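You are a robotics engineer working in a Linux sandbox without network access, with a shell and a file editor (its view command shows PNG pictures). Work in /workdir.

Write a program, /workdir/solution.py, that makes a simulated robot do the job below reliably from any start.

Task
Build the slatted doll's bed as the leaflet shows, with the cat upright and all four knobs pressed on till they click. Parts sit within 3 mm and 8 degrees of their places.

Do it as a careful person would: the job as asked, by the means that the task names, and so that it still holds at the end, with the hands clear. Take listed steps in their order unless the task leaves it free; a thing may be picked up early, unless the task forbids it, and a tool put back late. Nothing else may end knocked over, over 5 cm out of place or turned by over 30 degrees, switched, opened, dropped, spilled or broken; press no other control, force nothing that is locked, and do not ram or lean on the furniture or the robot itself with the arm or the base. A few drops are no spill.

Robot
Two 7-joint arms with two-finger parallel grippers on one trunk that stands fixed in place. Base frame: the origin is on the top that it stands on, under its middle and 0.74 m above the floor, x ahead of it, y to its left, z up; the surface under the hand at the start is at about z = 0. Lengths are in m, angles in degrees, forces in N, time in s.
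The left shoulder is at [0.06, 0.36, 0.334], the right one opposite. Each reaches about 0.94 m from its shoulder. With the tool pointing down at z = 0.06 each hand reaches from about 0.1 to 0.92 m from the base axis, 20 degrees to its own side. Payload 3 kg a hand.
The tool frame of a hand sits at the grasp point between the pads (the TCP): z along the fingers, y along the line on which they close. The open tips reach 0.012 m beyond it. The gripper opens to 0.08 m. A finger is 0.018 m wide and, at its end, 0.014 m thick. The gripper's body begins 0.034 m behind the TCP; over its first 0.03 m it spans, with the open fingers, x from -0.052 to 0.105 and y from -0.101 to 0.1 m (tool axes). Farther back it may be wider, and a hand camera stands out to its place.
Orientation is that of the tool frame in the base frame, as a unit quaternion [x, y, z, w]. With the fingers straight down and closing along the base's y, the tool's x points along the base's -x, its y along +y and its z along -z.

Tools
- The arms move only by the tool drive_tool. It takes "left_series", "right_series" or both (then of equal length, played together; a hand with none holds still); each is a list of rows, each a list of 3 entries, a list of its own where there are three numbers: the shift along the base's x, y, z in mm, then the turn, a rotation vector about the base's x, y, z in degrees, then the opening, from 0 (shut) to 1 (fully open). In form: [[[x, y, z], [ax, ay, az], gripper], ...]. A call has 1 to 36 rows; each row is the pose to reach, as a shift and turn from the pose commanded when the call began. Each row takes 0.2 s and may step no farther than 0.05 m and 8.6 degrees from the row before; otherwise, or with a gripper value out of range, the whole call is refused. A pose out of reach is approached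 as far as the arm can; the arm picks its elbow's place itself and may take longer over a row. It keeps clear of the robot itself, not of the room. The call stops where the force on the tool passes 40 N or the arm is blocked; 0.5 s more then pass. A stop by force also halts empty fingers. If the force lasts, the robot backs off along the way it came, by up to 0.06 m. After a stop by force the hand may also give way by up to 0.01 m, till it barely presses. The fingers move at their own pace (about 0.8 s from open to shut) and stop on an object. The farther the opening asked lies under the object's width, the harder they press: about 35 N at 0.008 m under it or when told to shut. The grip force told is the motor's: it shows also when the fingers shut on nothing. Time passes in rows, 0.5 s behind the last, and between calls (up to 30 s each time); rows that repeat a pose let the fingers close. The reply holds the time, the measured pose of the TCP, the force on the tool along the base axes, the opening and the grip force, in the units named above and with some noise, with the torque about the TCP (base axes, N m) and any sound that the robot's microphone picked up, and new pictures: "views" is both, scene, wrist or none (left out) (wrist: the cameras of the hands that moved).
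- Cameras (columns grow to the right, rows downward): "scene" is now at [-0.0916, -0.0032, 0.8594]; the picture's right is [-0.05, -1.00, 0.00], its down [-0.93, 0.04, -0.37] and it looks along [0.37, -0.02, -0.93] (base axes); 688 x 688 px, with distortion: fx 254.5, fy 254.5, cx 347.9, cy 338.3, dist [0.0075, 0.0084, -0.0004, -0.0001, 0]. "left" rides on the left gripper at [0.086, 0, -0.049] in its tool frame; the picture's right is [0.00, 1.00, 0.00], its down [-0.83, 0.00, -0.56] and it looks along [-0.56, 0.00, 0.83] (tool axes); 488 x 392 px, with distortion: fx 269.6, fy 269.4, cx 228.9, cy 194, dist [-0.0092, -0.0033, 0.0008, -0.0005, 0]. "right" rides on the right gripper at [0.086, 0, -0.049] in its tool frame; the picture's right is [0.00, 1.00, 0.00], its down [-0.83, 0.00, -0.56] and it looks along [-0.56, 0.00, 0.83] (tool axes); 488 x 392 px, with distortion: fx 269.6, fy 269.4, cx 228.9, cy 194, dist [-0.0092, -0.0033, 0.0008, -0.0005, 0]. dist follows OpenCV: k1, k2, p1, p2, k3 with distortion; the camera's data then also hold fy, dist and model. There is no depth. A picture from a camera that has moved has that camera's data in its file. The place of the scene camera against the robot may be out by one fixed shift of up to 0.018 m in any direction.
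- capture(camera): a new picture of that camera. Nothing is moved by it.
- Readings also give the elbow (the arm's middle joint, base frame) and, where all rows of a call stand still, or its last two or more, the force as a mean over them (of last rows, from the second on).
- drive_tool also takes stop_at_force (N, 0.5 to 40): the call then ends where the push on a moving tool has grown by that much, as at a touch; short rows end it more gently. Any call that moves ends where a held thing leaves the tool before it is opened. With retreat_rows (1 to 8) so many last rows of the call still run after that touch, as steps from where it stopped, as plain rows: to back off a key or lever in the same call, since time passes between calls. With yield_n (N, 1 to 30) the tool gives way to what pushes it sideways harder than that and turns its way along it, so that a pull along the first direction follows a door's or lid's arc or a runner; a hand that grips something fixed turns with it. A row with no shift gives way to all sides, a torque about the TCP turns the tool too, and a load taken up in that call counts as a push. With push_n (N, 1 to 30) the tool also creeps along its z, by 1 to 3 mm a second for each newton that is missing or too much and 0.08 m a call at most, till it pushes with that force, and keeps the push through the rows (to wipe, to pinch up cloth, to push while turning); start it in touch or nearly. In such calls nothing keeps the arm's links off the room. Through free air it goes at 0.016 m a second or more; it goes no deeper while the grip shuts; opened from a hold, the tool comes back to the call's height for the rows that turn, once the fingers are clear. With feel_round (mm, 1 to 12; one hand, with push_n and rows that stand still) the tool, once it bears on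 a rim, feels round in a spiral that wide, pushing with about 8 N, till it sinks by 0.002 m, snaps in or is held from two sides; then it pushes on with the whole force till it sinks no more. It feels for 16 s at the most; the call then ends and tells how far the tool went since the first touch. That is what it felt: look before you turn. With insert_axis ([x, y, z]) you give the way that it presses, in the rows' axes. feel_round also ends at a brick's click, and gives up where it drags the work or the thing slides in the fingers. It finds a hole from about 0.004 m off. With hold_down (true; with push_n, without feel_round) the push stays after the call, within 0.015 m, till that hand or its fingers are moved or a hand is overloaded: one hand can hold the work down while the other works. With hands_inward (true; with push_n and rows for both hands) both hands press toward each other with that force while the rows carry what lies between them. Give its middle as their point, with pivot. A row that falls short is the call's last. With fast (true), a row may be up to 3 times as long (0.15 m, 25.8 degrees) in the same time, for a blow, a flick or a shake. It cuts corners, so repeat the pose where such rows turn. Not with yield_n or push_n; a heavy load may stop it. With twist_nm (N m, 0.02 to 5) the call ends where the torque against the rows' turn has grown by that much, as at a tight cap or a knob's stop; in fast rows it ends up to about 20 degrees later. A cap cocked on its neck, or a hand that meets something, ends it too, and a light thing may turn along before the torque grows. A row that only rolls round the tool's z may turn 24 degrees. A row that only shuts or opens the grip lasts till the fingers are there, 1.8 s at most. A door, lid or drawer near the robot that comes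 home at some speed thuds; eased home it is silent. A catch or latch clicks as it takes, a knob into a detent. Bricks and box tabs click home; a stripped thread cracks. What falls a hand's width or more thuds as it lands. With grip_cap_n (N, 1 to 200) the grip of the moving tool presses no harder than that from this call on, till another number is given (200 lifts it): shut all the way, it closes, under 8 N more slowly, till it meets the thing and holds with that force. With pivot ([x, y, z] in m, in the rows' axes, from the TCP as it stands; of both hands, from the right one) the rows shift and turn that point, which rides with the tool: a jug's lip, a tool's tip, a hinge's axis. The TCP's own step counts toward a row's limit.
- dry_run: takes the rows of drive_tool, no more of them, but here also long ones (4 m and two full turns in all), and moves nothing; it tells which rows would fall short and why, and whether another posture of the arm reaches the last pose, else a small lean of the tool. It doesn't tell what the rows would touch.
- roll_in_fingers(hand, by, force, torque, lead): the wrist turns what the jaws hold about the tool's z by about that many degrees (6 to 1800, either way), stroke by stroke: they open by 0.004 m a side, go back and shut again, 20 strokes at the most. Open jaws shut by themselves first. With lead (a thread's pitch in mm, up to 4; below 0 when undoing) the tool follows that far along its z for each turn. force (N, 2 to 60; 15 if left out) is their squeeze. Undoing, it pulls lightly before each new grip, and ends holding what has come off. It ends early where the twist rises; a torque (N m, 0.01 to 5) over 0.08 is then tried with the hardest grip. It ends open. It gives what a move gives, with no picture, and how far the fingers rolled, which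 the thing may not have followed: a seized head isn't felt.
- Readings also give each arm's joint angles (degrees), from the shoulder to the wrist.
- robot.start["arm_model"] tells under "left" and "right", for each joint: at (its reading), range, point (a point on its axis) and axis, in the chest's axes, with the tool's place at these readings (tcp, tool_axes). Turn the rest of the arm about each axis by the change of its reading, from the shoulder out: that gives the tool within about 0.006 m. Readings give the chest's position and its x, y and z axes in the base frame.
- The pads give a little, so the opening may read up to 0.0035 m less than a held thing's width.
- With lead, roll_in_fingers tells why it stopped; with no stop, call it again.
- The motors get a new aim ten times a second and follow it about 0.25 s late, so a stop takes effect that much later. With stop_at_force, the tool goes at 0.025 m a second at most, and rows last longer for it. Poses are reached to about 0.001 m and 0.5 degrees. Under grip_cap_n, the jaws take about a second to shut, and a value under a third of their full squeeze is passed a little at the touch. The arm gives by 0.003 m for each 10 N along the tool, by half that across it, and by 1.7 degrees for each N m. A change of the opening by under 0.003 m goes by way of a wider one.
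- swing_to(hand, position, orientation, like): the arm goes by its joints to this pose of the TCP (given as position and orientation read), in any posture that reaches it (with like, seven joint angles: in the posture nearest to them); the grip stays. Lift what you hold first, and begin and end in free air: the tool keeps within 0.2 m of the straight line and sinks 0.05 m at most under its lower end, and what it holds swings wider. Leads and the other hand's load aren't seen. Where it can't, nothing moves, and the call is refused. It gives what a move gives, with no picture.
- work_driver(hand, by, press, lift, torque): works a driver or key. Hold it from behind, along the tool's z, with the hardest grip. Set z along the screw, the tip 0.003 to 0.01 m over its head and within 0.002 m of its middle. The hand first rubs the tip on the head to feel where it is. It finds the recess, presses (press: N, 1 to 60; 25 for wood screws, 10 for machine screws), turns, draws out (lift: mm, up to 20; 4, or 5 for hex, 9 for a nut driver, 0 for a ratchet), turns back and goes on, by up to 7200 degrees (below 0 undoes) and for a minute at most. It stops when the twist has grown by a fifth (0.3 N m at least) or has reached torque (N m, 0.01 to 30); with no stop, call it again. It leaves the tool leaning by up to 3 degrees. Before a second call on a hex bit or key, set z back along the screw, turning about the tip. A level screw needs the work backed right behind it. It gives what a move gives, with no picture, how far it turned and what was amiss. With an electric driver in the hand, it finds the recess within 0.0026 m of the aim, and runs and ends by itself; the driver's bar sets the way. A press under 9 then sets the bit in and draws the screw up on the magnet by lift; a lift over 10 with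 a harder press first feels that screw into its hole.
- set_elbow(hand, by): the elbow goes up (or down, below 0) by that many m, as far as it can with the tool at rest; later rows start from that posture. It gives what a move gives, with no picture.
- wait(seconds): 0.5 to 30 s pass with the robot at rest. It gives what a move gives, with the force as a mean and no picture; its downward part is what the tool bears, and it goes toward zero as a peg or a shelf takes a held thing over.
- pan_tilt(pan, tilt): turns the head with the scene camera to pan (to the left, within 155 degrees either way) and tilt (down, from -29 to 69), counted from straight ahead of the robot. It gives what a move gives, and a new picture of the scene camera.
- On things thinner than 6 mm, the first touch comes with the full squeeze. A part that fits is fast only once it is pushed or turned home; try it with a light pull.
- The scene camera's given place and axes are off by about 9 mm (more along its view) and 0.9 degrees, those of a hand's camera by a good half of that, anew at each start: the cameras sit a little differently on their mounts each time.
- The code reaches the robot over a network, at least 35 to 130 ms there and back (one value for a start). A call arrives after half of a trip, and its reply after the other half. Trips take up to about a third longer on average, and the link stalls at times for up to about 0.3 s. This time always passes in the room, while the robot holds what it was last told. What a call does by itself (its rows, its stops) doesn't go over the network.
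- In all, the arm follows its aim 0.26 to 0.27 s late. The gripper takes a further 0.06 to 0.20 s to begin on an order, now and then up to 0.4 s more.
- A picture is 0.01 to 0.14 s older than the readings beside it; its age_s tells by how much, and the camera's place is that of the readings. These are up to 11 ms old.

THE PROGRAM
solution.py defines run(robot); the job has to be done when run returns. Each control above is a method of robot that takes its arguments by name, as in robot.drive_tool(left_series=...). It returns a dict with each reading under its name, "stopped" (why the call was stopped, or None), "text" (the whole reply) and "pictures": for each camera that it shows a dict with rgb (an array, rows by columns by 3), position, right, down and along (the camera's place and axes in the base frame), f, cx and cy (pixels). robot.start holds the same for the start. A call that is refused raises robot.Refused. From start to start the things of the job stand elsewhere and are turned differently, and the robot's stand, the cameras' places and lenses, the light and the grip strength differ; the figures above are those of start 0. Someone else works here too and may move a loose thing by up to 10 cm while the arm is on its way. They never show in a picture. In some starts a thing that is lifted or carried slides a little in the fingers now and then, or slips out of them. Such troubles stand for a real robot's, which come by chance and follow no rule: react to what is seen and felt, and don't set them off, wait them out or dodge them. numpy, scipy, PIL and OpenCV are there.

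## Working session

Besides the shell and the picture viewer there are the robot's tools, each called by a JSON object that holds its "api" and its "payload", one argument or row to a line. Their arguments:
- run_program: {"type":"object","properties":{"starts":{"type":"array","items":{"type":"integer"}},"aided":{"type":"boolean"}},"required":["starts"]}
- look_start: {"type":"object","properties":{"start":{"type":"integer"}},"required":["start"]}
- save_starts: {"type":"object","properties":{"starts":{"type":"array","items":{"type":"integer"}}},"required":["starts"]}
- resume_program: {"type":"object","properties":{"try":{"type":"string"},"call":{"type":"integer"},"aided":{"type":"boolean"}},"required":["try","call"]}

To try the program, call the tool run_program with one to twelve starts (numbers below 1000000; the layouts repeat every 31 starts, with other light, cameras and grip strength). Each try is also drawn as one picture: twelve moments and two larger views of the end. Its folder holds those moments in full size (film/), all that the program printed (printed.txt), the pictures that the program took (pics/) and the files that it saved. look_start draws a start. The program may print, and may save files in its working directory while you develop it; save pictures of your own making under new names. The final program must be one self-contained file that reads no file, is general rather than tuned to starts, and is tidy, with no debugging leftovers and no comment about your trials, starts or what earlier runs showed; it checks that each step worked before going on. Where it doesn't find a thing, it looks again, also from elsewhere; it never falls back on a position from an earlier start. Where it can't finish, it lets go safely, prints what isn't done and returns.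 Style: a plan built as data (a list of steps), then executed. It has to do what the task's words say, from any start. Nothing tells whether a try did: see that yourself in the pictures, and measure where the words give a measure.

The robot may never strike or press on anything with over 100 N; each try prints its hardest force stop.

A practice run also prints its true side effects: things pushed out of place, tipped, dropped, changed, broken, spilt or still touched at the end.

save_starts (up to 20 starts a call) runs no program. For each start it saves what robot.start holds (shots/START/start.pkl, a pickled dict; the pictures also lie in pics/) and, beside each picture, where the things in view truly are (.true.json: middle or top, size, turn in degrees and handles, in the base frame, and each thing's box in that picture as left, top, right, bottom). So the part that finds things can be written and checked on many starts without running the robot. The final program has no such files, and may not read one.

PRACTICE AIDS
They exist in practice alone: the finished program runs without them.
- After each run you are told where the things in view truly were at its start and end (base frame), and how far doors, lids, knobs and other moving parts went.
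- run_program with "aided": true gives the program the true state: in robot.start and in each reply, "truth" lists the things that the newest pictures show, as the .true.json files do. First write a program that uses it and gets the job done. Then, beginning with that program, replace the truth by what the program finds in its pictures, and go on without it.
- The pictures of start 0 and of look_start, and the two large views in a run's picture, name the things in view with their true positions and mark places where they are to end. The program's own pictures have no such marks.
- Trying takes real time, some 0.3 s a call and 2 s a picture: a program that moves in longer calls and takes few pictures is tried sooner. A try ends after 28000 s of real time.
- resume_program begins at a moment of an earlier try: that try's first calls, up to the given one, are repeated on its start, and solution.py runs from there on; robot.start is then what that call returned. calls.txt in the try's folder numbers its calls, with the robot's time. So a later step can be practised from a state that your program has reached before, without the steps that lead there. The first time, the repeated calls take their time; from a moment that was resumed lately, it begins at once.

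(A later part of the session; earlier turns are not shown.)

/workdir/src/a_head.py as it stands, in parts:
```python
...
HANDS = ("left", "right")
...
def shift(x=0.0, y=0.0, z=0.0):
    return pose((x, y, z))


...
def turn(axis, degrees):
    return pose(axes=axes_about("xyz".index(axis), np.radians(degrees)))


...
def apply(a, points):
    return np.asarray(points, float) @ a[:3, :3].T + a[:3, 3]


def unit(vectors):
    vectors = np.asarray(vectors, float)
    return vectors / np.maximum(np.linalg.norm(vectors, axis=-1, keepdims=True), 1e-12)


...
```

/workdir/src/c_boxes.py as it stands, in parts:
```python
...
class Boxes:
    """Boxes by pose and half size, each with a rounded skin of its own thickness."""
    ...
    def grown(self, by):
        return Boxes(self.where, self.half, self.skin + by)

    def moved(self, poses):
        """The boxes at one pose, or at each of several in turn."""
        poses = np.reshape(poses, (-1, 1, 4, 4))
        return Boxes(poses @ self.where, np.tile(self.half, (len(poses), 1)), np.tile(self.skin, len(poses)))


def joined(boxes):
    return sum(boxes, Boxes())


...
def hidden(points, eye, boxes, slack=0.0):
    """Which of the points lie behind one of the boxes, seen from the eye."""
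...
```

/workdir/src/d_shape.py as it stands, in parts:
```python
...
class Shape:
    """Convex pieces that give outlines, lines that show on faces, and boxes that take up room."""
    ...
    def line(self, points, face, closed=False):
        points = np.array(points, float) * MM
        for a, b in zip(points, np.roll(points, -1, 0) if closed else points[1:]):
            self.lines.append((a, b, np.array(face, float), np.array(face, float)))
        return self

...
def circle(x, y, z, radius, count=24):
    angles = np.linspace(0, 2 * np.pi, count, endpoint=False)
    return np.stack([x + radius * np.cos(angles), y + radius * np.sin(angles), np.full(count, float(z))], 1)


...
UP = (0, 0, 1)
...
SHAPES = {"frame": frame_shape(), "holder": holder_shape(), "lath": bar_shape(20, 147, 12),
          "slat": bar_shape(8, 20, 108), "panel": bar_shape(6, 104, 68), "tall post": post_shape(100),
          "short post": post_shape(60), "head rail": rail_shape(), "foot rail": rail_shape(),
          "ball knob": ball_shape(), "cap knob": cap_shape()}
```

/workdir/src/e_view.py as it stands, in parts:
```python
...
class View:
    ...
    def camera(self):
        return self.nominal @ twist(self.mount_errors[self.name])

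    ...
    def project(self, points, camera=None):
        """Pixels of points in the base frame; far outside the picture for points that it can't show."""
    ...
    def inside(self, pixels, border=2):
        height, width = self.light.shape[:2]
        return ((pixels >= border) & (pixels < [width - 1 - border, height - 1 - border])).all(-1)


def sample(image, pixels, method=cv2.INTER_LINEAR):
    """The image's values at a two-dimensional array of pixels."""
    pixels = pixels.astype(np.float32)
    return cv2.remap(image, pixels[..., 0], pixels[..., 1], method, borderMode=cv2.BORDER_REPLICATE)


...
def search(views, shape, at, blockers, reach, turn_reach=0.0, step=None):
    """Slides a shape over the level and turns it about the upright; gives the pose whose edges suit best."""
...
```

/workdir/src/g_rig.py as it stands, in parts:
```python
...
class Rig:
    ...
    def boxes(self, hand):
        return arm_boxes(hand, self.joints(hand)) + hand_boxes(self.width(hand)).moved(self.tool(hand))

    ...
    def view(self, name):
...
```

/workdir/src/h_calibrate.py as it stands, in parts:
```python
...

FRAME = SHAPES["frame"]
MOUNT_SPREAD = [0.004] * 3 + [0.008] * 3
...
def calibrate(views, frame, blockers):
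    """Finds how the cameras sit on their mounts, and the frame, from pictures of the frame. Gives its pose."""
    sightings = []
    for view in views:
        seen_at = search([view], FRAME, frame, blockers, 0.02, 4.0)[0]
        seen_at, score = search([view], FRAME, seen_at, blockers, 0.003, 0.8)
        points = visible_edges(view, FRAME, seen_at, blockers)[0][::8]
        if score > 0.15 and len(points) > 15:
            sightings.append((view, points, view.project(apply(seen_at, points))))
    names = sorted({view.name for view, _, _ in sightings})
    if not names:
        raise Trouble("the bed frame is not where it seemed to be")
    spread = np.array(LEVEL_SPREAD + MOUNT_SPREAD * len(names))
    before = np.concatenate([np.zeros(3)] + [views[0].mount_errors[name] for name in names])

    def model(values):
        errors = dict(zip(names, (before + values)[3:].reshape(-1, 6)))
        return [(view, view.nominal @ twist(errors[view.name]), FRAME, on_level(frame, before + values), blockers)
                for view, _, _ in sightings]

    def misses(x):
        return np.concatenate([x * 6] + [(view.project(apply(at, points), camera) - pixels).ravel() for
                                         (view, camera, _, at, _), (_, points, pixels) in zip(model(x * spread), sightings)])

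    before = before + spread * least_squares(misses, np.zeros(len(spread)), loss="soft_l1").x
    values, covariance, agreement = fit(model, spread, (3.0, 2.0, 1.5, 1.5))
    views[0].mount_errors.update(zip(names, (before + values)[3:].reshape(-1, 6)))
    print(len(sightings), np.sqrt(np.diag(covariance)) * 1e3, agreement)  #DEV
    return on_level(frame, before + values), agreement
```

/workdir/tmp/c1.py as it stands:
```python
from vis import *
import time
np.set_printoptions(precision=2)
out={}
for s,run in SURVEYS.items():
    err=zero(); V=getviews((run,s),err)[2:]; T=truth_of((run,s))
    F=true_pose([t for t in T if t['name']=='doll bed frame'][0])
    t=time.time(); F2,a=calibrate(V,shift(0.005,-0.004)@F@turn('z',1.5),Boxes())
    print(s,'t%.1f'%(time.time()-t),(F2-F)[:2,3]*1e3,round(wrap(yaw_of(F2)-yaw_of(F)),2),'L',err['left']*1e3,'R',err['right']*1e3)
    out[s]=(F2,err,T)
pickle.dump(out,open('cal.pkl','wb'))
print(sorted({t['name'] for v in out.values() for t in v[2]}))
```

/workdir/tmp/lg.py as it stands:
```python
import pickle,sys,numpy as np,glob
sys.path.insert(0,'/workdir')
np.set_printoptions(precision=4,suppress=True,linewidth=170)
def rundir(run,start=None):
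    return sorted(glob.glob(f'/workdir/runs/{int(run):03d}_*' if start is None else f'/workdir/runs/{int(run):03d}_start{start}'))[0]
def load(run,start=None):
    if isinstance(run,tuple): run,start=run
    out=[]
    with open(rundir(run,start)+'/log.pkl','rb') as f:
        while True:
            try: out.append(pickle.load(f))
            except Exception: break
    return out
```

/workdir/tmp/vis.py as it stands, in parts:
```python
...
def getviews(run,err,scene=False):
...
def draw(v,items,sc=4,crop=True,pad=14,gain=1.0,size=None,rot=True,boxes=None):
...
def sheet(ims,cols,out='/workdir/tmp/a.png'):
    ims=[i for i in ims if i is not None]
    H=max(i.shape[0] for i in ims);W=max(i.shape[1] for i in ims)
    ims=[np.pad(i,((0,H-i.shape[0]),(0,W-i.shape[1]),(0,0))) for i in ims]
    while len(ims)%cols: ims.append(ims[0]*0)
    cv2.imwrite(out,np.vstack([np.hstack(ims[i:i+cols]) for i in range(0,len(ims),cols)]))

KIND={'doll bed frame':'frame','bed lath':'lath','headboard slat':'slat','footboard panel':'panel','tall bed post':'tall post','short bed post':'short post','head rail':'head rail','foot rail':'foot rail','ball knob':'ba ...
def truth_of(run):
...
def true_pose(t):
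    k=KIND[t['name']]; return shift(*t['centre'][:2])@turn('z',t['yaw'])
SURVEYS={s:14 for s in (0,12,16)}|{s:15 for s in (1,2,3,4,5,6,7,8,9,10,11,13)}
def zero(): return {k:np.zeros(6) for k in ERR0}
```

```bash
cd /workdir/tmp && cat > c2.py <<'EOF'
from vis import *
cal=pickle.load(open('cal.pkl','rb'))
seen=set()
for s,(F,err,T) in cal.items():
    for t in T:
        if t['name'] not in KIND and (t['name'] not in seen or 'leaflet' in t['name'] and s<4): seen.add(t['name']); print(s,{k:v for k,v in t.items() if k!='box'})
s=1; err=zero(); V=getviews((15,s),err)[2:]; T=cal[s][2]
F=true_pose([t for t in T if t['name']=='doll bed frame'][0]); ims=[]
for v in V:
    a,sc=search([v],FRAME,F,Boxes(),0.02,4.0); b,sc2=search([v],FRAME,a,Boxes(),0.003,.8)
    print(v.name,(a-F)[:2,3]*1e3,round(sc,2),(b-F)[:2,3]*1e3,round(sc2,2))
    if sc2>0.1: ims.append(draw(v,[(FRAME,b)],size=480))
sheet(ims[:12],4)
EOF
python c2.py
```

```text
12 {'name': 'half tile', 'centre': [0.351, 0.02, 0.015], 'size': [0.024, 0.013, 0.03], 'yaw': -85.0, 'tilt': 0, 'foot_top_z': [0.0, 0.03]}
12 {'name': 'bamboo tile', 'centre': [0.299, 0.02, 0.015], 'size': [0.05, 0.013, 0.03], 'yaw': -85.0, 'tilt': 0, 'foot_top_z': [0.0, 0.03]}
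12 {'name': 'thumb nut', 'centre': [0.41, -0.055, 0.007], 'size': [0.027, 0.027, 0.014], 'yaw': -90.0, 'tilt': 0, 'foot_top_z': [0.0, 0.014]}
12 {'name': 'doll bed leaflet', 'centre': [0.567, 0.581, 0.133], 'size': [0.42, 0.193, 0.265], 'yaw': -90.0, 'tilt': 0, 'foot_top_z': [0.0, 0.265]}
12 {'name': 'slat holder', 'centre': [0.155, 0.799, 0.009], 'size': [0.198, 0.168, 0.018], 'yaw': -90.0, 'tilt': 0, 'foot_top_z': [0.0, 0.018]}
12 {'name': 'clamp bar', 'centre': [0.36, -0.255, 0.007], 'size': [0.188, 0.016, 0.013], 'yaw': -88.0, 'tilt': 0, 'foot_top_z': [0.0, 0.013]}
12 {'name': 'threading block', 'centre': [0.25, -0.255, 0.08], 'size': [0.22, 0.075, 0.16], 'yaw': -90.0, 'tilt': 0, 'foot_top_z': [0.0, 0.16]}
12 {'name': 'pillow mat leaflet', 'centre': [0.559, -0.255, 0.133], 'size': [0.42, 0.193, 0.265], 'yaw': -90.0, 'tilt': 0, 'foot_top_z': [0.0, 0.265]}
left [-5. -5.] 0.39 [-4.0568 -4.0568] 0.54
left [-7.5  5. ] 0.52 [-4.9002  3.7001] 0.73
left [-20. -20.] 0.0 [-23.7799 -23.7799] 0.0
left [-20. -20.] 0.0 [-24.4091 -24.4091] 0.0
left [-20. -20.] 0.0 [-23.2467 -23.2467] 0.0
left [10.   7.5] 0.4 [8.9108 8.5892] 0.49
left [-2.5  0. ] 0.3 [-2.5  0. ] 0.39
left [0. 0.] 0.25 [-0.5181  0.    ] 0.37
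left [2.5 7.5] 0.33 [3.1564 7.5   ] 0.45
left [0. 0.] 0.23 [0.5165 0.    ] 0.33
right [7.5 5. ] 0.62 [8.89 5.  ] 0.72
right [2.5 5. ] 0.38 [3.4788 4.0212] 0.47
right [0. 0.] 0.42 [0. 0.] 0.48
right [ 2.5 10. ] 0.51 [1.3276 8.8276] 0.62
right [-20. -20.] 0.0 [-23.1419 -23.1419] 0.0
right [ 0.  -7.5] 0.33 [ 0.6575 -8.1575] 0.42
right [-2.5 -2.5] 0.29 [-2.5    -3.0159] 0.47
right [ 0.  -2.5] 0.34 [ 0.  -2.5] 0.44
right [-5.   2.5] 0.28 [-5.   2.5] 0.42
```

View /workdir/tmp/a.png

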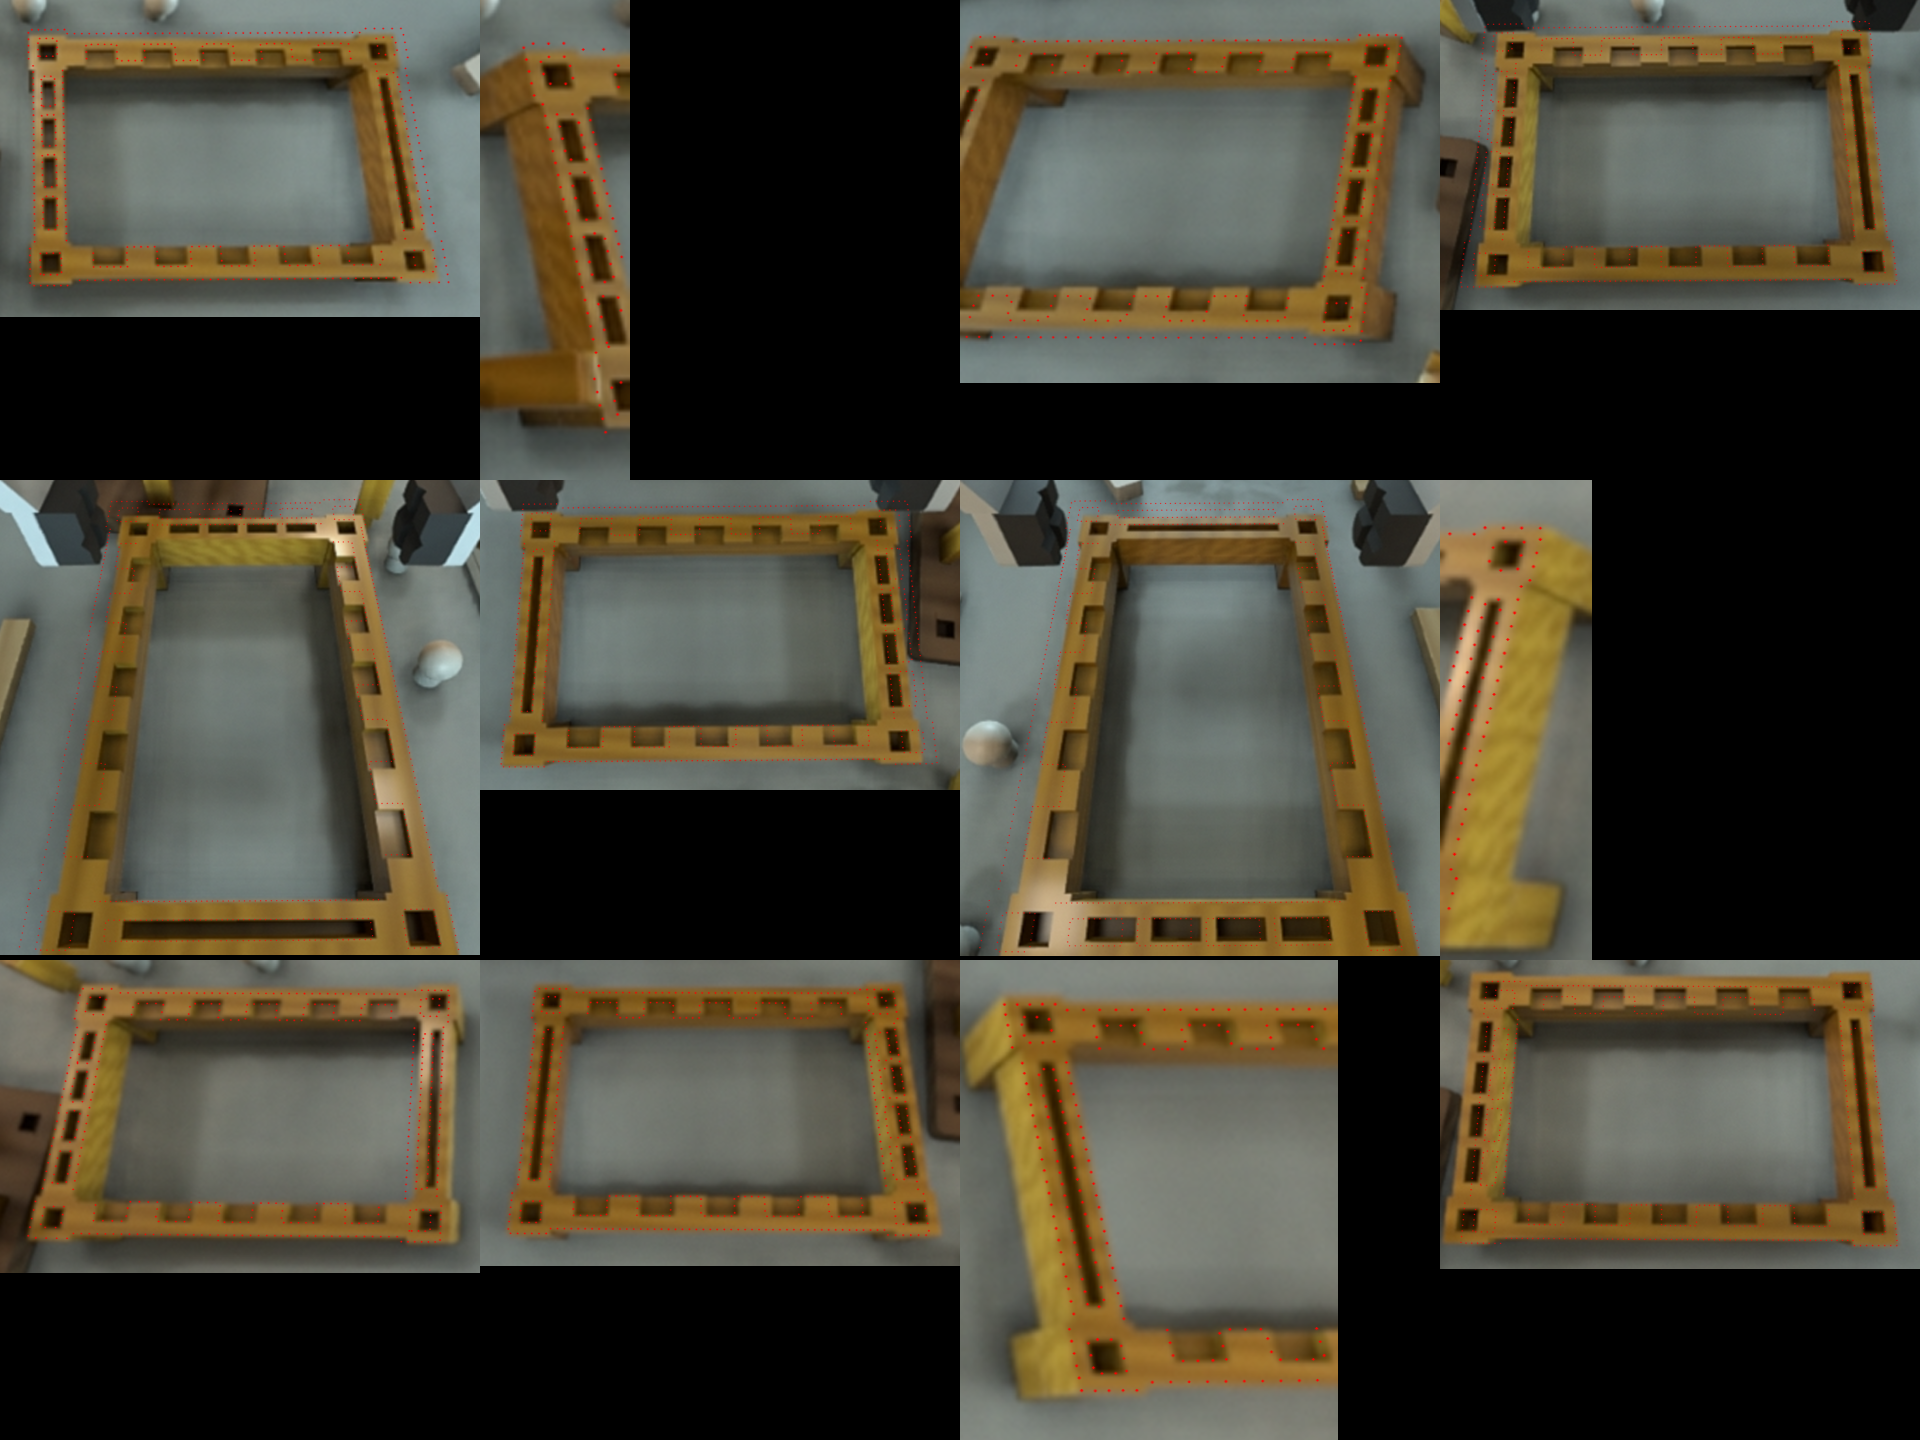

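```bash
cd /workdir/tmp && cat > c3.py <<'EOF'
import json,pickle,glob
cal=pickle.load(open('cal.pkl','rb'))
for s in range(31):
    T=[t for f in glob.glob(f'/workdir/shots/{s}/pics/*.true.json') for t in json.load(open(f))['things']]+(cal[s][2] if s in cal else [])
    d={}
    for t in T: d.setdefault(t['name'],[round(v*1000) for v in t['size']])
    print(s,' '.join('%s%s'%(k[:2]+k.split()[-1][:2],str(d[k]).replace(' ','')) for k in ('doll bed frame','bed lath','headboard slat','footboard panel','tall bed post','short bed post','head rail','foot rail','ball knob','flat knob','slat holder','doll bed leaflet') if k in d))
EOF
python c3.py
```

```text
0 dofr[260,170,50] bela[20,147,11] hesl[8,20,107] fopa[104,6,67] tapo[22,22,126] shpo[22,22,86] hera[26,176,16]
1 dofr[260,170,50] bela[20,147,11] hesl[8,20,107] fopa[104,6,67] tapo[22,22,126] shpo[22,22,86] hera[26,176,16] fora[26,176,16]
2 dofr[260,170,50] bela[20,147,11] hesl[8,20,107] fopa[104,6,67] tapo[22,22,126] shpo[22,22,86] hera[26,176,16]
3 dofr[260,170,50] bela[20,147,11] hesl[8,20,107] fopa[104,6,67] tapo[22,22,126] shpo[22,22,86] hera[26,176,16] fora[26,176,16]
4 dofr[260,170,50] bela[20,147,11] hesl[8,20,107] fopa[104,6,67] tapo[22,22,126] shpo[22,22,86] hera[26,176,16]
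5 dofr[260,170,50] bela[20,147,11] hesl[8,20,107] fopa[104,6,67] tapo[22,22,126] shpo[22,22,86] hera[26,176,16]
6 dofr[260,170,50] bela[20,147,11] hesl[8,20,107] fopa[104,6,67] tapo[22,22,126] shpo[22,22,86] hera[26,176,16]
7 dofr[260,170,50] bela[20,147,11] hesl[8,20,107] fopa[104,6,67] tapo[22,22,126] shpo[22,22,86] hera[26,176,16]
8 dofr[260,170,50] bela[20,147,11] hesl[8,20,107] fopa[104,6,67] tapo[22,22,126] shpo[22,22,86] hera[26,176,16] fora[26,176,16] bakn[26,26,34]
9 dofr[260,170,50] bela[20,147,11] hesl[8,20,107] fopa[104,6,67] tapo[22,22,126] shpo[22,22,86] hera[26,176,16]
10 dofr[260,170,50] bela[20,147,11] hesl[8,20,107] fopa[104,6,67] tapo[22,22,126] shpo[22,22,86] hera[26,176,16] fora[26,176,16] bakn[26,26,34]
11 dofr[260,170,50] bela[20,147,11] hesl[8,20,107] fopa[104,6,67] tapo[22,22,126] shpo[22,22,86] hera[26,176,16] fora[26,176,16]
12 dofr[260,170,50] bela[20,147,11] hesl[8,20,107] fopa[104,6,67] tapo[22,22,126] shpo[22,22,86] hera[26,176,16] fora[26,176,16] bakn[26,26,34] flkn[24,24,17] slho[198,168,18] dole[420,193,265]
13 dofr[260,170,50] bela[20,147,11] hesl[8,20,107] fopa[104,6,67] tapo[22,22,126] shpo[22,22,86] hera[26,176,16]
14 dofr[260,170,50] bela[20,147,11] hesl[8,20,107] fopa[104,6,67] tapo[22,22,126] shpo[22,22,86] hera[26,176,16]
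15 dofr[260,170,50] bela[20,147,11] hesl[8,20,107] fopa[104,6,67] tapo[22,22,126] shpo[22,22,86] hera[26,176,16]
16 dofr[260,170,50] bela[20,147,11] hesl[8,20,107] fopa[104,6,67] tapo[22,22,126] shpo[22,22,86] hera[26,176,16]
17 dofr[260,170,50] bela[20,147,11] hesl[8,20,107] fopa[104,6,67] tapo[22,22,126] shpo[22,22,86] hera[26,176,16]
18 dofr[260,170,50] bela[20,147,11] hesl[8,20,107] fopa[104,6,67] tapo[22,22,126] shpo[22,22,86] hera[26,176,16] fora[26,176,16]
19 dofr[260,170,50] bela[20,147,11] hesl[8,20,107] fopa[104,6,67] tapo[22,22,126] shpo[22,22,86] hera[26,176,16]
20 dofr[260,170,50] bela[20,147,11] hesl[8,20,107] fopa[104,6,67] tapo[22,22,126] shpo[22,22,86] hera[26,176,16]
21 dofr[260,170,50] bela[20,147,11] hesl[8,20,107] fopa[104,6,67] tapo[22,22,126] shpo[22,22,86] hera[26,176,16]
22 dofr[260,170,50] bela[20,147,11] hesl[8,20,107] fopa[104,6,67] tapo[22,22,126] shpo[22,22,86] hera[26,176,16]
23 dofr[260,170,50] bela[20,147,11] hesl[8,20,107] fopa[104,6,67] tapo[22,22,126] shpo[22,22,86] hera[26,176,16] fora[26,176,16]
24 dofr[260,170,50] bela[20,147,11] hesl[8,20,107] fopa[104,6,67] tapo[22,22,126] shpo[22,22,86] hera[26,176,16]
25 dofr[260,170,50] bela[20,147,11] hesl[8,20,107] fopa[104,6,67] tapo[22,22,126] shpo[22,22,86] hera[26,176,16]
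26 dofr[260,170,50] bela[20,147,11] hesl[8,20,107] fopa[104,6,67] tapo[22,22,126] shpo[22,22,86] hera[26,176,16]
27 dofr[260,170,50] bela[20,147,11] hesl[8,20,107] fopa[104,6,67] tapo[22,22,126] shpo[22,22,86] hera[26,176,16]
28 dofr[260,170,50] bela[20,147,11] hesl[8,20,107] fopa[104,6,67] tapo[22,22,126] shpo[22,22,86] hera[26,176,16]
29 dofr[260,170,50] bela[20,147,11] hesl[8,20,107] fopa[104,6,67] tapo[22,22,126] shpo[22,22,86] hera[26,176,16]
30 dofr[260,170,50] bela[20,147,11] hesl[8,20,107] fopa[104,6,67] tapo[22,22,126] shpo[22,22,86] hera[26,176,16]
```

```bash
cd /workdir && python - <<'EOF'
s=open('src/h_calibrate.py').read()
s=s.replace('''        seen_at = search([view], FRAME, frame, blockers, 0.02, 4.0)[0]
        seen_at, score = search([view], FRAME, seen_at, blockers, 0.003, 0.8)
''','''        away, seen_at = unit(frame[:3, 3] - view.camera[:3, 3]), frame
        for depths, reach, turn_reach in ((np.arange(-3, 4) * 0.006, 0.02, 3.0), (np.arange(-2, 3) * 0.002, 0.003, 0.8)):
            seen_at, score = max((search([view], FRAME, shift(*away * depth) @ seen_at, blockers, reach, turn_reach)
                                  for depth in depths), key=lambda found: found[1])
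        print(view.name, ((seen_at-frame)[:3,3]*1e3).round(1), round(score,2), end=';') if VERBOSE else 0  #DEV
''')
s=s.replace('FRAME = SHAPES','VERBOSE = 0  #DEV\nFRAME = SHAPES')
open('src/h_calibrate.py','w').write(s)
EOF
cd tmp && sed -i 's/^out={}/out={}; VERBOSE=0/; /^print(sorted/d' c1.py && python c1.py
```

```text
13 [0.02 0.02 0.39 0.1  0.11 0.05 0.41 0.34 0.38 0.11 0.15 0.06 0.53 0.37 0.39] 0.9576793313026428
0 t2.5 [0.3  0.21] -0.35 L [ 0.32 -1.81 -3.2   4.65  6.24  6.12] R [ 2.85  1.38 -1.98  6.37  4.97 -0.47]
10 [0.03 0.02 0.41 0.08 0.1  0.04 0.34 0.25 0.31] 0.9892247915267944
12 t1.6 [-0.06 -0.12] 0.01 L [ 2.01  1.2  -2.34  1.12 10.01  0.4 ] R [0. 0. 0. 0. 0. 0.]
13 [0.02 0.02 0.39 0.14 0.1  0.05 0.37 0.5  0.41 0.1  0.1  0.04 0.35 0.34 0.35] 0.9632756114006042
16 t2.2 [-0.41 -0.42] -0.37 L [-3.78 -3.58 -0.68  0.58  8.57 -0.6 ] R [-4.55  1.76  1.47  2.88  0.5  -3.93]
13 [0.02 0.02 0.39 0.12 0.14 0.06 0.5  0.38 0.39 0.08 0.11 0.05 0.4  0.28 0.38] 0.9730827808380127
1 t2.3 [ 0.36 -0.3 ] 0.31 L [ 3.9   4.09 -9.38 -6.28  0.09  0.89] R [-0.95 -3.76 10.22 -0.54 10.33 -7.64]
13 [0.02 0.02 0.39 0.1  0.12 0.05 0.43 0.33 0.38 0.09 0.11 0.05 0.4  0.32 0.39] 0.9732839465141296
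2 t2.2 [-0.    0.22] -0.04 L [-0.58 -0.01 -6.16 -7.17 -8.87 -0.98] R [ -1.63  -0.82  -2.81 -14.68  -8.02   1.2 ]
14 [0.02 0.02 0.35 0.08 0.1  0.04 0.36 0.27 0.34 0.1  0.14 0.05 0.53 0.34 0.37] 0.9781110882759094
3 t2.4 [-0.27 -0.05] -0.0 L [-0.77 -5.    8.9  -2.16 -3.14  0.15] R [  4.88   5.92  -0.31  -4.04  -0.22 -11.15]
13 [0.02 0.02 0.39 0.09 0.12 0.05 0.43 0.31 0.36 0.1  0.11 0.05 0.41 0.33 0.41] 0.9787999987602234
4 t2.4 [-0.57  0.24] -0.17 L [ 1.36 -0.67  8.33 -4.6   8.29  4.28] R [  1.02  -0.36   4.17 -10.83  -0.79  -0.6 ]
13 [0.02 0.02 0.37 0.1  0.12 0.05 0.43 0.36 0.35 0.09 0.1  0.05 0.37 0.31 0.35] 0.977105438709259
5 t2.4 [-0.47  0.25] -0.43 L [  6.72  -1.07  -5.59 -12.23  -6.71   8.15] R [-2.18  2.32  7.65 -7.1  11.21 -2.29]
14 [0.02 0.02 0.34 0.1  0.12 0.04 0.45 0.36 0.35 0.09 0.12 0.05 0.4  0.27 0.34] 0.9823592901229858
6 t2.4 [ 0.   -0.05] -0.02 L [-1.1  -2.75  6.93  7.19  1.36 -3.54] R [ -0.49   3.37 -10.18  -6.32  -0.69  -1.49]
12 [0.02 0.02 0.41 0.12 0.1  0.04 0.37 0.41 0.4  0.13 0.1  0.05 0.36 0.43 0.39] 0.9574981331825256
7 t2.4 [-0.07  0.09] -0.11 L [-0.44  0.69  7.71 -3.4   7.69  4.94] R [ 5.09 -0.18 -3.11 -1.94  5.01  8.26]
14 [0.02 0.02 0.33 0.09 0.11 0.04 0.37 0.3  0.3  0.1  0.13 0.05 0.47 0.33 0.33] 0.9791450500488281
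8 t2.4 [0.36 0.6 ] 0.08 L [ 1.73  0.4  -1.61 -4.64 -5.2   0.59] R [ 2.06  1.48  0.39  0.75 -5.91  7.89]
14 [0.02 0.02 0.35 0.08 0.11 0.04 0.39 0.28 0.35 0.08 0.11 0.04 0.4  0.27 0.35] 0.9819008111953735
9 t2.4 [0.06 0.64] -0.33 L [  0.96  -0.06   8.48   3.97  -0.98 -10.03] R [ 0.14 -2.25  1.66 11.41  2.78  8.13]
14 [0.02 0.02 0.35 0.09 0.12 0.05 0.4  0.3  0.35 0.09 0.12 0.04 0.46 0.31 0.35] 0.9798656702041626
10 t2.3 [-0.22 -0.37] 0.21 L [ 0.32  2.11 -9.    0.77 -3.33 -5.21] R [ 2.29  4.49 10.05  5.07  0.85 10.69]
13 [0.02 0.02 0.38 0.11 0.1  0.05 0.35 0.38 0.38 0.12 0.11 0.05 0.38 0.4  0.35] 0.9545377492904663
11 t2.3 [-0.14 -0.12] -0.01 L [-0.01 -0.86  3.84 -5.56  1.64 -5.37] R [ 4.24 -1.53 -4.63  3.36 -1.31  2.57]
13 [0.02 0.02 0.36 0.09 0.11 0.05 0.4  0.31 0.33 0.09 0.11 0.05 0.37 0.3  0.35] 0.9846022129058838
13 t2.6 [ 0.26 -0.14] -0.19 L [-1.57  0.78  4.34 -1.   -2.03  2.65] R [ -2.03   2.87  -4.26 -11.89  -0.15  -0.1 ]
```

```bash
cd /workdir && sed -i 's/np.arange(-3, 4) \* 0.006/np.arange(-4, 5) * 0.006/; s/MOUNT_SPREAD = .*/MOUNT_SPREAD = [0.003, 0.003, 0.006] + [0.007] * 3/' src/h_calibrate.py && cd tmp && cat > c4.py <<'EOF'
from vis import *
cal=pickle.load(open('cal.pkl','rb'))
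S={}; world={}
for s,(F,err,T) in cal.items():
    V=getviews((SURVEYS[s],s),err)[2:]
    parts=[('frame',F)]
    for t in T:
        k=KIND.get(t['name'],{'slat holder':'holder'}.get(t['name']))
        if k in (None,'frame') or t['tilt']: continue
        A=shift(*t['centre'][:2],0.006 if k in('slat','panel','tall post') else 0)@turn('z',t['yaw']+(90 if k=='panel' else 0))
        parts.append((k,A))
    world[s]=parts
    ref={h:np.median(np.concatenate([np.log(v.light[20:260:4,::4]+.003).reshape(-1,3)@[[1,0],[-1,-1],[0,1]] for v in V if v.name==h and v.camera[2,3]>.4]),0) for h in HANDS}
    print(s,{k:sum(p[0]==k for p in parts) for k in SHAPES if sum(p[0]==k for p in parts)!={'lath':5,'slat':4,'tall post':2,'short post':2,'ball knob':2,'cap knob':2}.get(k,1)},ref['left'].round(2),ref['right'].round(2))
    for v in V:
        L=np.log(cv2.GaussianBlur(v.light,(0,0),0.8)+.003); lum=L.mean(2)
        base=cv2.resize(ndimage.median_filter(cv2.resize(lum,None,fx=1/8,fy=1/8,interpolation=cv2.INTER_AREA),11),lum.shape[::-1])
        f=np.dstack([L[...,0]-L[...,1]-ref[v.name][0],L[...,2]-L[...,1]-ref[v.name][1],lum-base]).astype('f4')
        for i,(k,A) in enumerate(parts+[('table',None)]):
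            bl=joined(SHAPES[k2].boxes.moved(A2) for j,(k2,A2) in enumerate(parts) if j!=i)+v.arm_boxes
            if k=='table': P=np.random.rand(300,3)*[.5,.9,0]+[0,-.3,0]; bl=bl.grown(0.004)
            else:
                c=SHAPES[k].cores; j=np.random.choice(len(c),40,p=c.half.prod(1)/c.half.prod(1).sum()); P=apply(A,np.einsum('nij,nj->ni',c.where[j,:3,:3],(np.random.rand(40,3)*2-1)*np.maximum(c.half[j]-.003,0))+c.where[j,:3,3])
            px=v.project(P); ok=v.inside(px)&~hidden(P,v.camera[:3,3],bl,0.001)
            if ok.any(): S.setdefault(k,[]).append(sample(f,px[ok][None])[0])
pickle.dump(world,open('world.pkl','wb'))
S={k:np.concatenate(v) for k,v in S.items()}; pickle.dump(S,open('col.pkl','wb'))
im=np.full((700,1500,3),255,'u1'); cols={'table':(150,150,150),'frame':(0,140,255),'lath':(0,200,200),'slat':(0,0,255),'panel':(200,0,150),'tall post':(0,80,200),'short post':(0,80,200),'head rail':(0,200,0),'foot rail':(255,100,0),'ball knob':(200,200,0),'cap knob':(255,0,255),'holder':(0,0,0)}
for k in cols:
    X=S[k]; print(k,np.percentile(X,[5,50,95],axis=0).T.round(2).tolist())
    for x in X[np.random.choice(len(X),4000 if k=='table' else 900)]:
        cv2.circle(im,(int(150+x[0]*350),int(220-x[1]*200)),1,cols[k],-1); cv2.circle(im,(int(900+x[0]*350),int(300-x[2]*150)),1,cols[k],-1)
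for i,k in enumerate(cols): cv2.putText(im,k,(5,400+i*22),0,.6,cols[k],2)
cv2.imwrite('a.png',im)
EOF
python c4.py
```

```text
0 {'holder': 0, 'foot rail': 0, 'ball knob': 0, 'cap knob': 0} [-0.13  0.06] [-0.31  0.16]
12 {} [-0.07 -0.17] [-0.15 -0.15]
16 {'holder': 0, 'foot rail': 0, 'ball knob': 0, 'cap knob': 0} [ 0.05 -0.23] [ 0.05 -0.2 ]
1 {'holder': 0, 'ball knob': 0, 'cap knob': 0} [-0.06 -0.17] [-0.15 -0.1 ]
2 {'holder': 0, 'short post': 1, 'foot rail': 0, 'ball knob': 0, 'cap knob': 0} [-0.13 -0.2 ] [-0.19 -0.14]
3 {'holder': 0, 'ball knob': 0, 'cap knob': 0} [ 0.   -0.13] [-0.09 -0.05]
4 {'holder': 0, 'foot rail': 0, 'ball knob': 0, 'cap knob': 0} [ 0.08 -0.25] [-0.11 -0.16]
5 {'holder': 0, 'short post': 1, 'foot rail': 0, 'ball knob': 0, 'cap knob': 0} [-0.15 -0.03] [-0.2   0.04]
6 {'holder': 0, 'foot rail': 0, 'ball knob': 0, 'cap knob': 0} [ 0.07 -0.21] [-0.2   0.05]
7 {'holder': 0, 'foot rail': 0, 'ball knob': 0, 'cap knob': 0} [-0.12 -0.13] [-0.21 -0.11]
8 {'holder': 0, 'cap knob': 0} [ 0.02 -0.23] [-0.09 -0.17]
9 {'holder': 0, 'foot rail': 0, 'ball knob': 0, 'cap knob': 0} [-0.08 -0.09] [-0.19  0.02]
10 {'holder': 0, 'ball knob': 1, 'cap knob': 0} [ 0.   -0.05] [-0.16 -0.08]
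11 {'holder': 0, 'ball knob': 0, 'cap knob': 0} [-0.09 -0.12] [-0.15  0.  ]
13 {'holder': 0, 'foot rail': 0, 'ball knob': 0, 'cap knob': 0} [ 0.   -0.13] [-0.21  0.03]
table [[-0.12, -0.01, 0.6], [-0.45, 0.0, 0.09], [-0.75, 0.04, 0.39]]
frame [[0.56, 0.77, 0.94], [-2.17, -1.59, -0.66], [-2.14, -0.4, 0.45]]
lath [[0.18, 0.37, 0.47], [-0.69, -0.57, -0.21], [-0.59, 0.29, 1.04]]
slat [[0.54, 0.8, 1.09], [-2.5, -2.01, -1.08], [-1.22, -0.02, 1.63]]
panel [[0.32, 0.47, 0.69], [0.1, 0.7, 0.81], [-0.55, 0.5, 2.15]]
tall post [[0.5, 0.77, 1.02], [-2.42, -1.68, -0.85], [-1.49, -0.24, 1.06]]
short post [[0.43, 0.69, 0.83], [-2.27, -1.64, -0.74], [-1.49, -0.62, 0.72]]
head rail [[0.16, 0.74, 0.84], [-1.99, -1.5, -0.1], [-1.35, -0.46, 0.56]]
foot rail [[-0.03, 0.16, 0.24], [-0.16, -0.1, 0.05], [-0.4, 0.61, 1.06]]
ball knob [[0.03, 0.15, 0.3], [-0.25, -0.12, -0.05], [-0.39, 0.6, 1.27]]
cap knob [[1.01, 1.1, 1.21], [0.2, 0.24, 0.26], [-0.37, 0.29, 0.69]]
holder [[0.61, 0.68, 0.75], [-0.65, -0.51, -0.35], [-0.97, -0.23, 0.11]]
```

View /workdir/tmp/a.png

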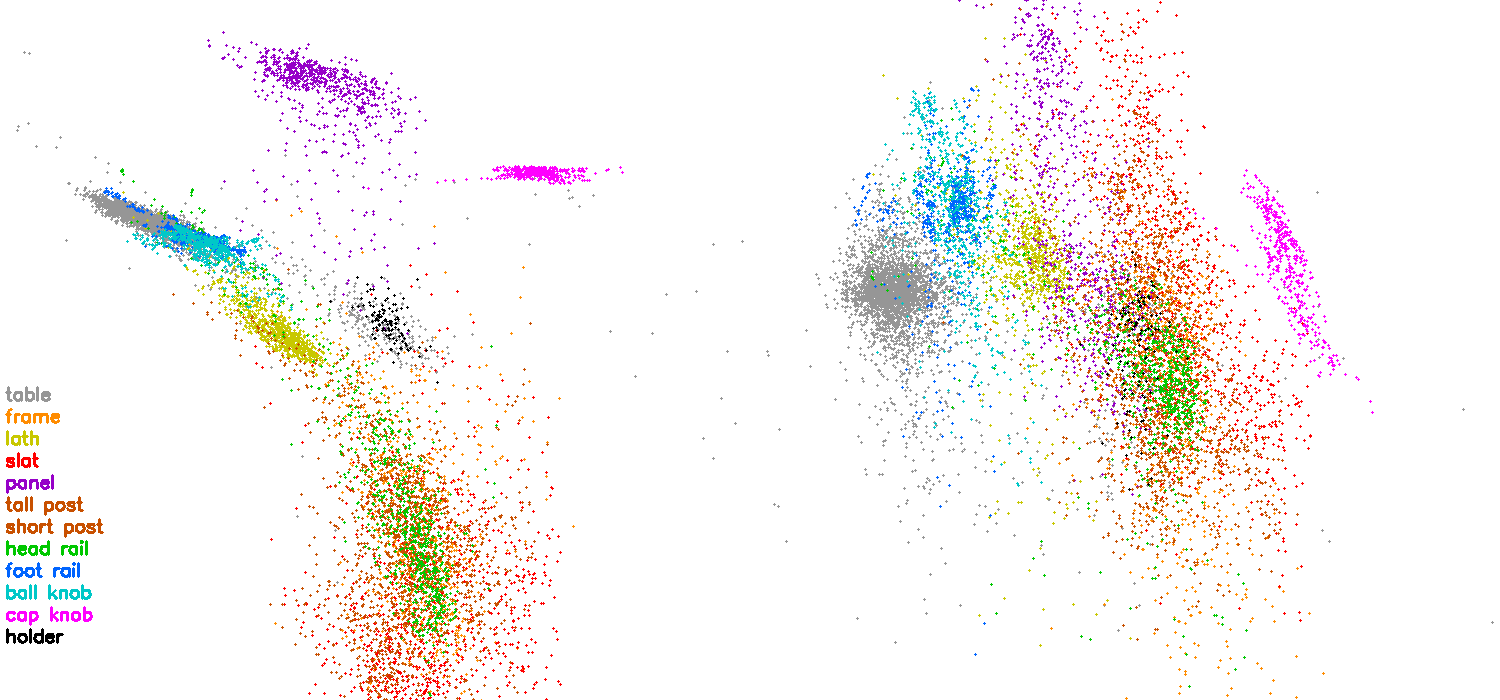

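```bash
cd /workdir/tmp && cat > c5.py <<'EOF'
from vis import *
cal=pickle.load(open('cal.pkl','rb'))
F,err,T=cal[12]; V=getviews((14,12),err,True)
Ls=[shift(*t['centre'][:2])@turn('z',t['yaw']+90) for t in T if 'leaflet' in t['name']]
sh=Shape()
for y in(-210,210): sh.line([(-47,y,0),(47,y,265),(146,y,0)],(-1,0,1))
sh.line([(-47,-210,0),(-47,210,0)],UP).line([(47,-210,265),(47,210,265)],UP)
ims=[draw(V[i],[(sh,L) for L in Ls],sc=2,crop=False,rot=False,gain=1.3) for i in (4,6,16,18)]
sheet(ims,2)
EOF
python c5.py
```

```text
(no output)
```

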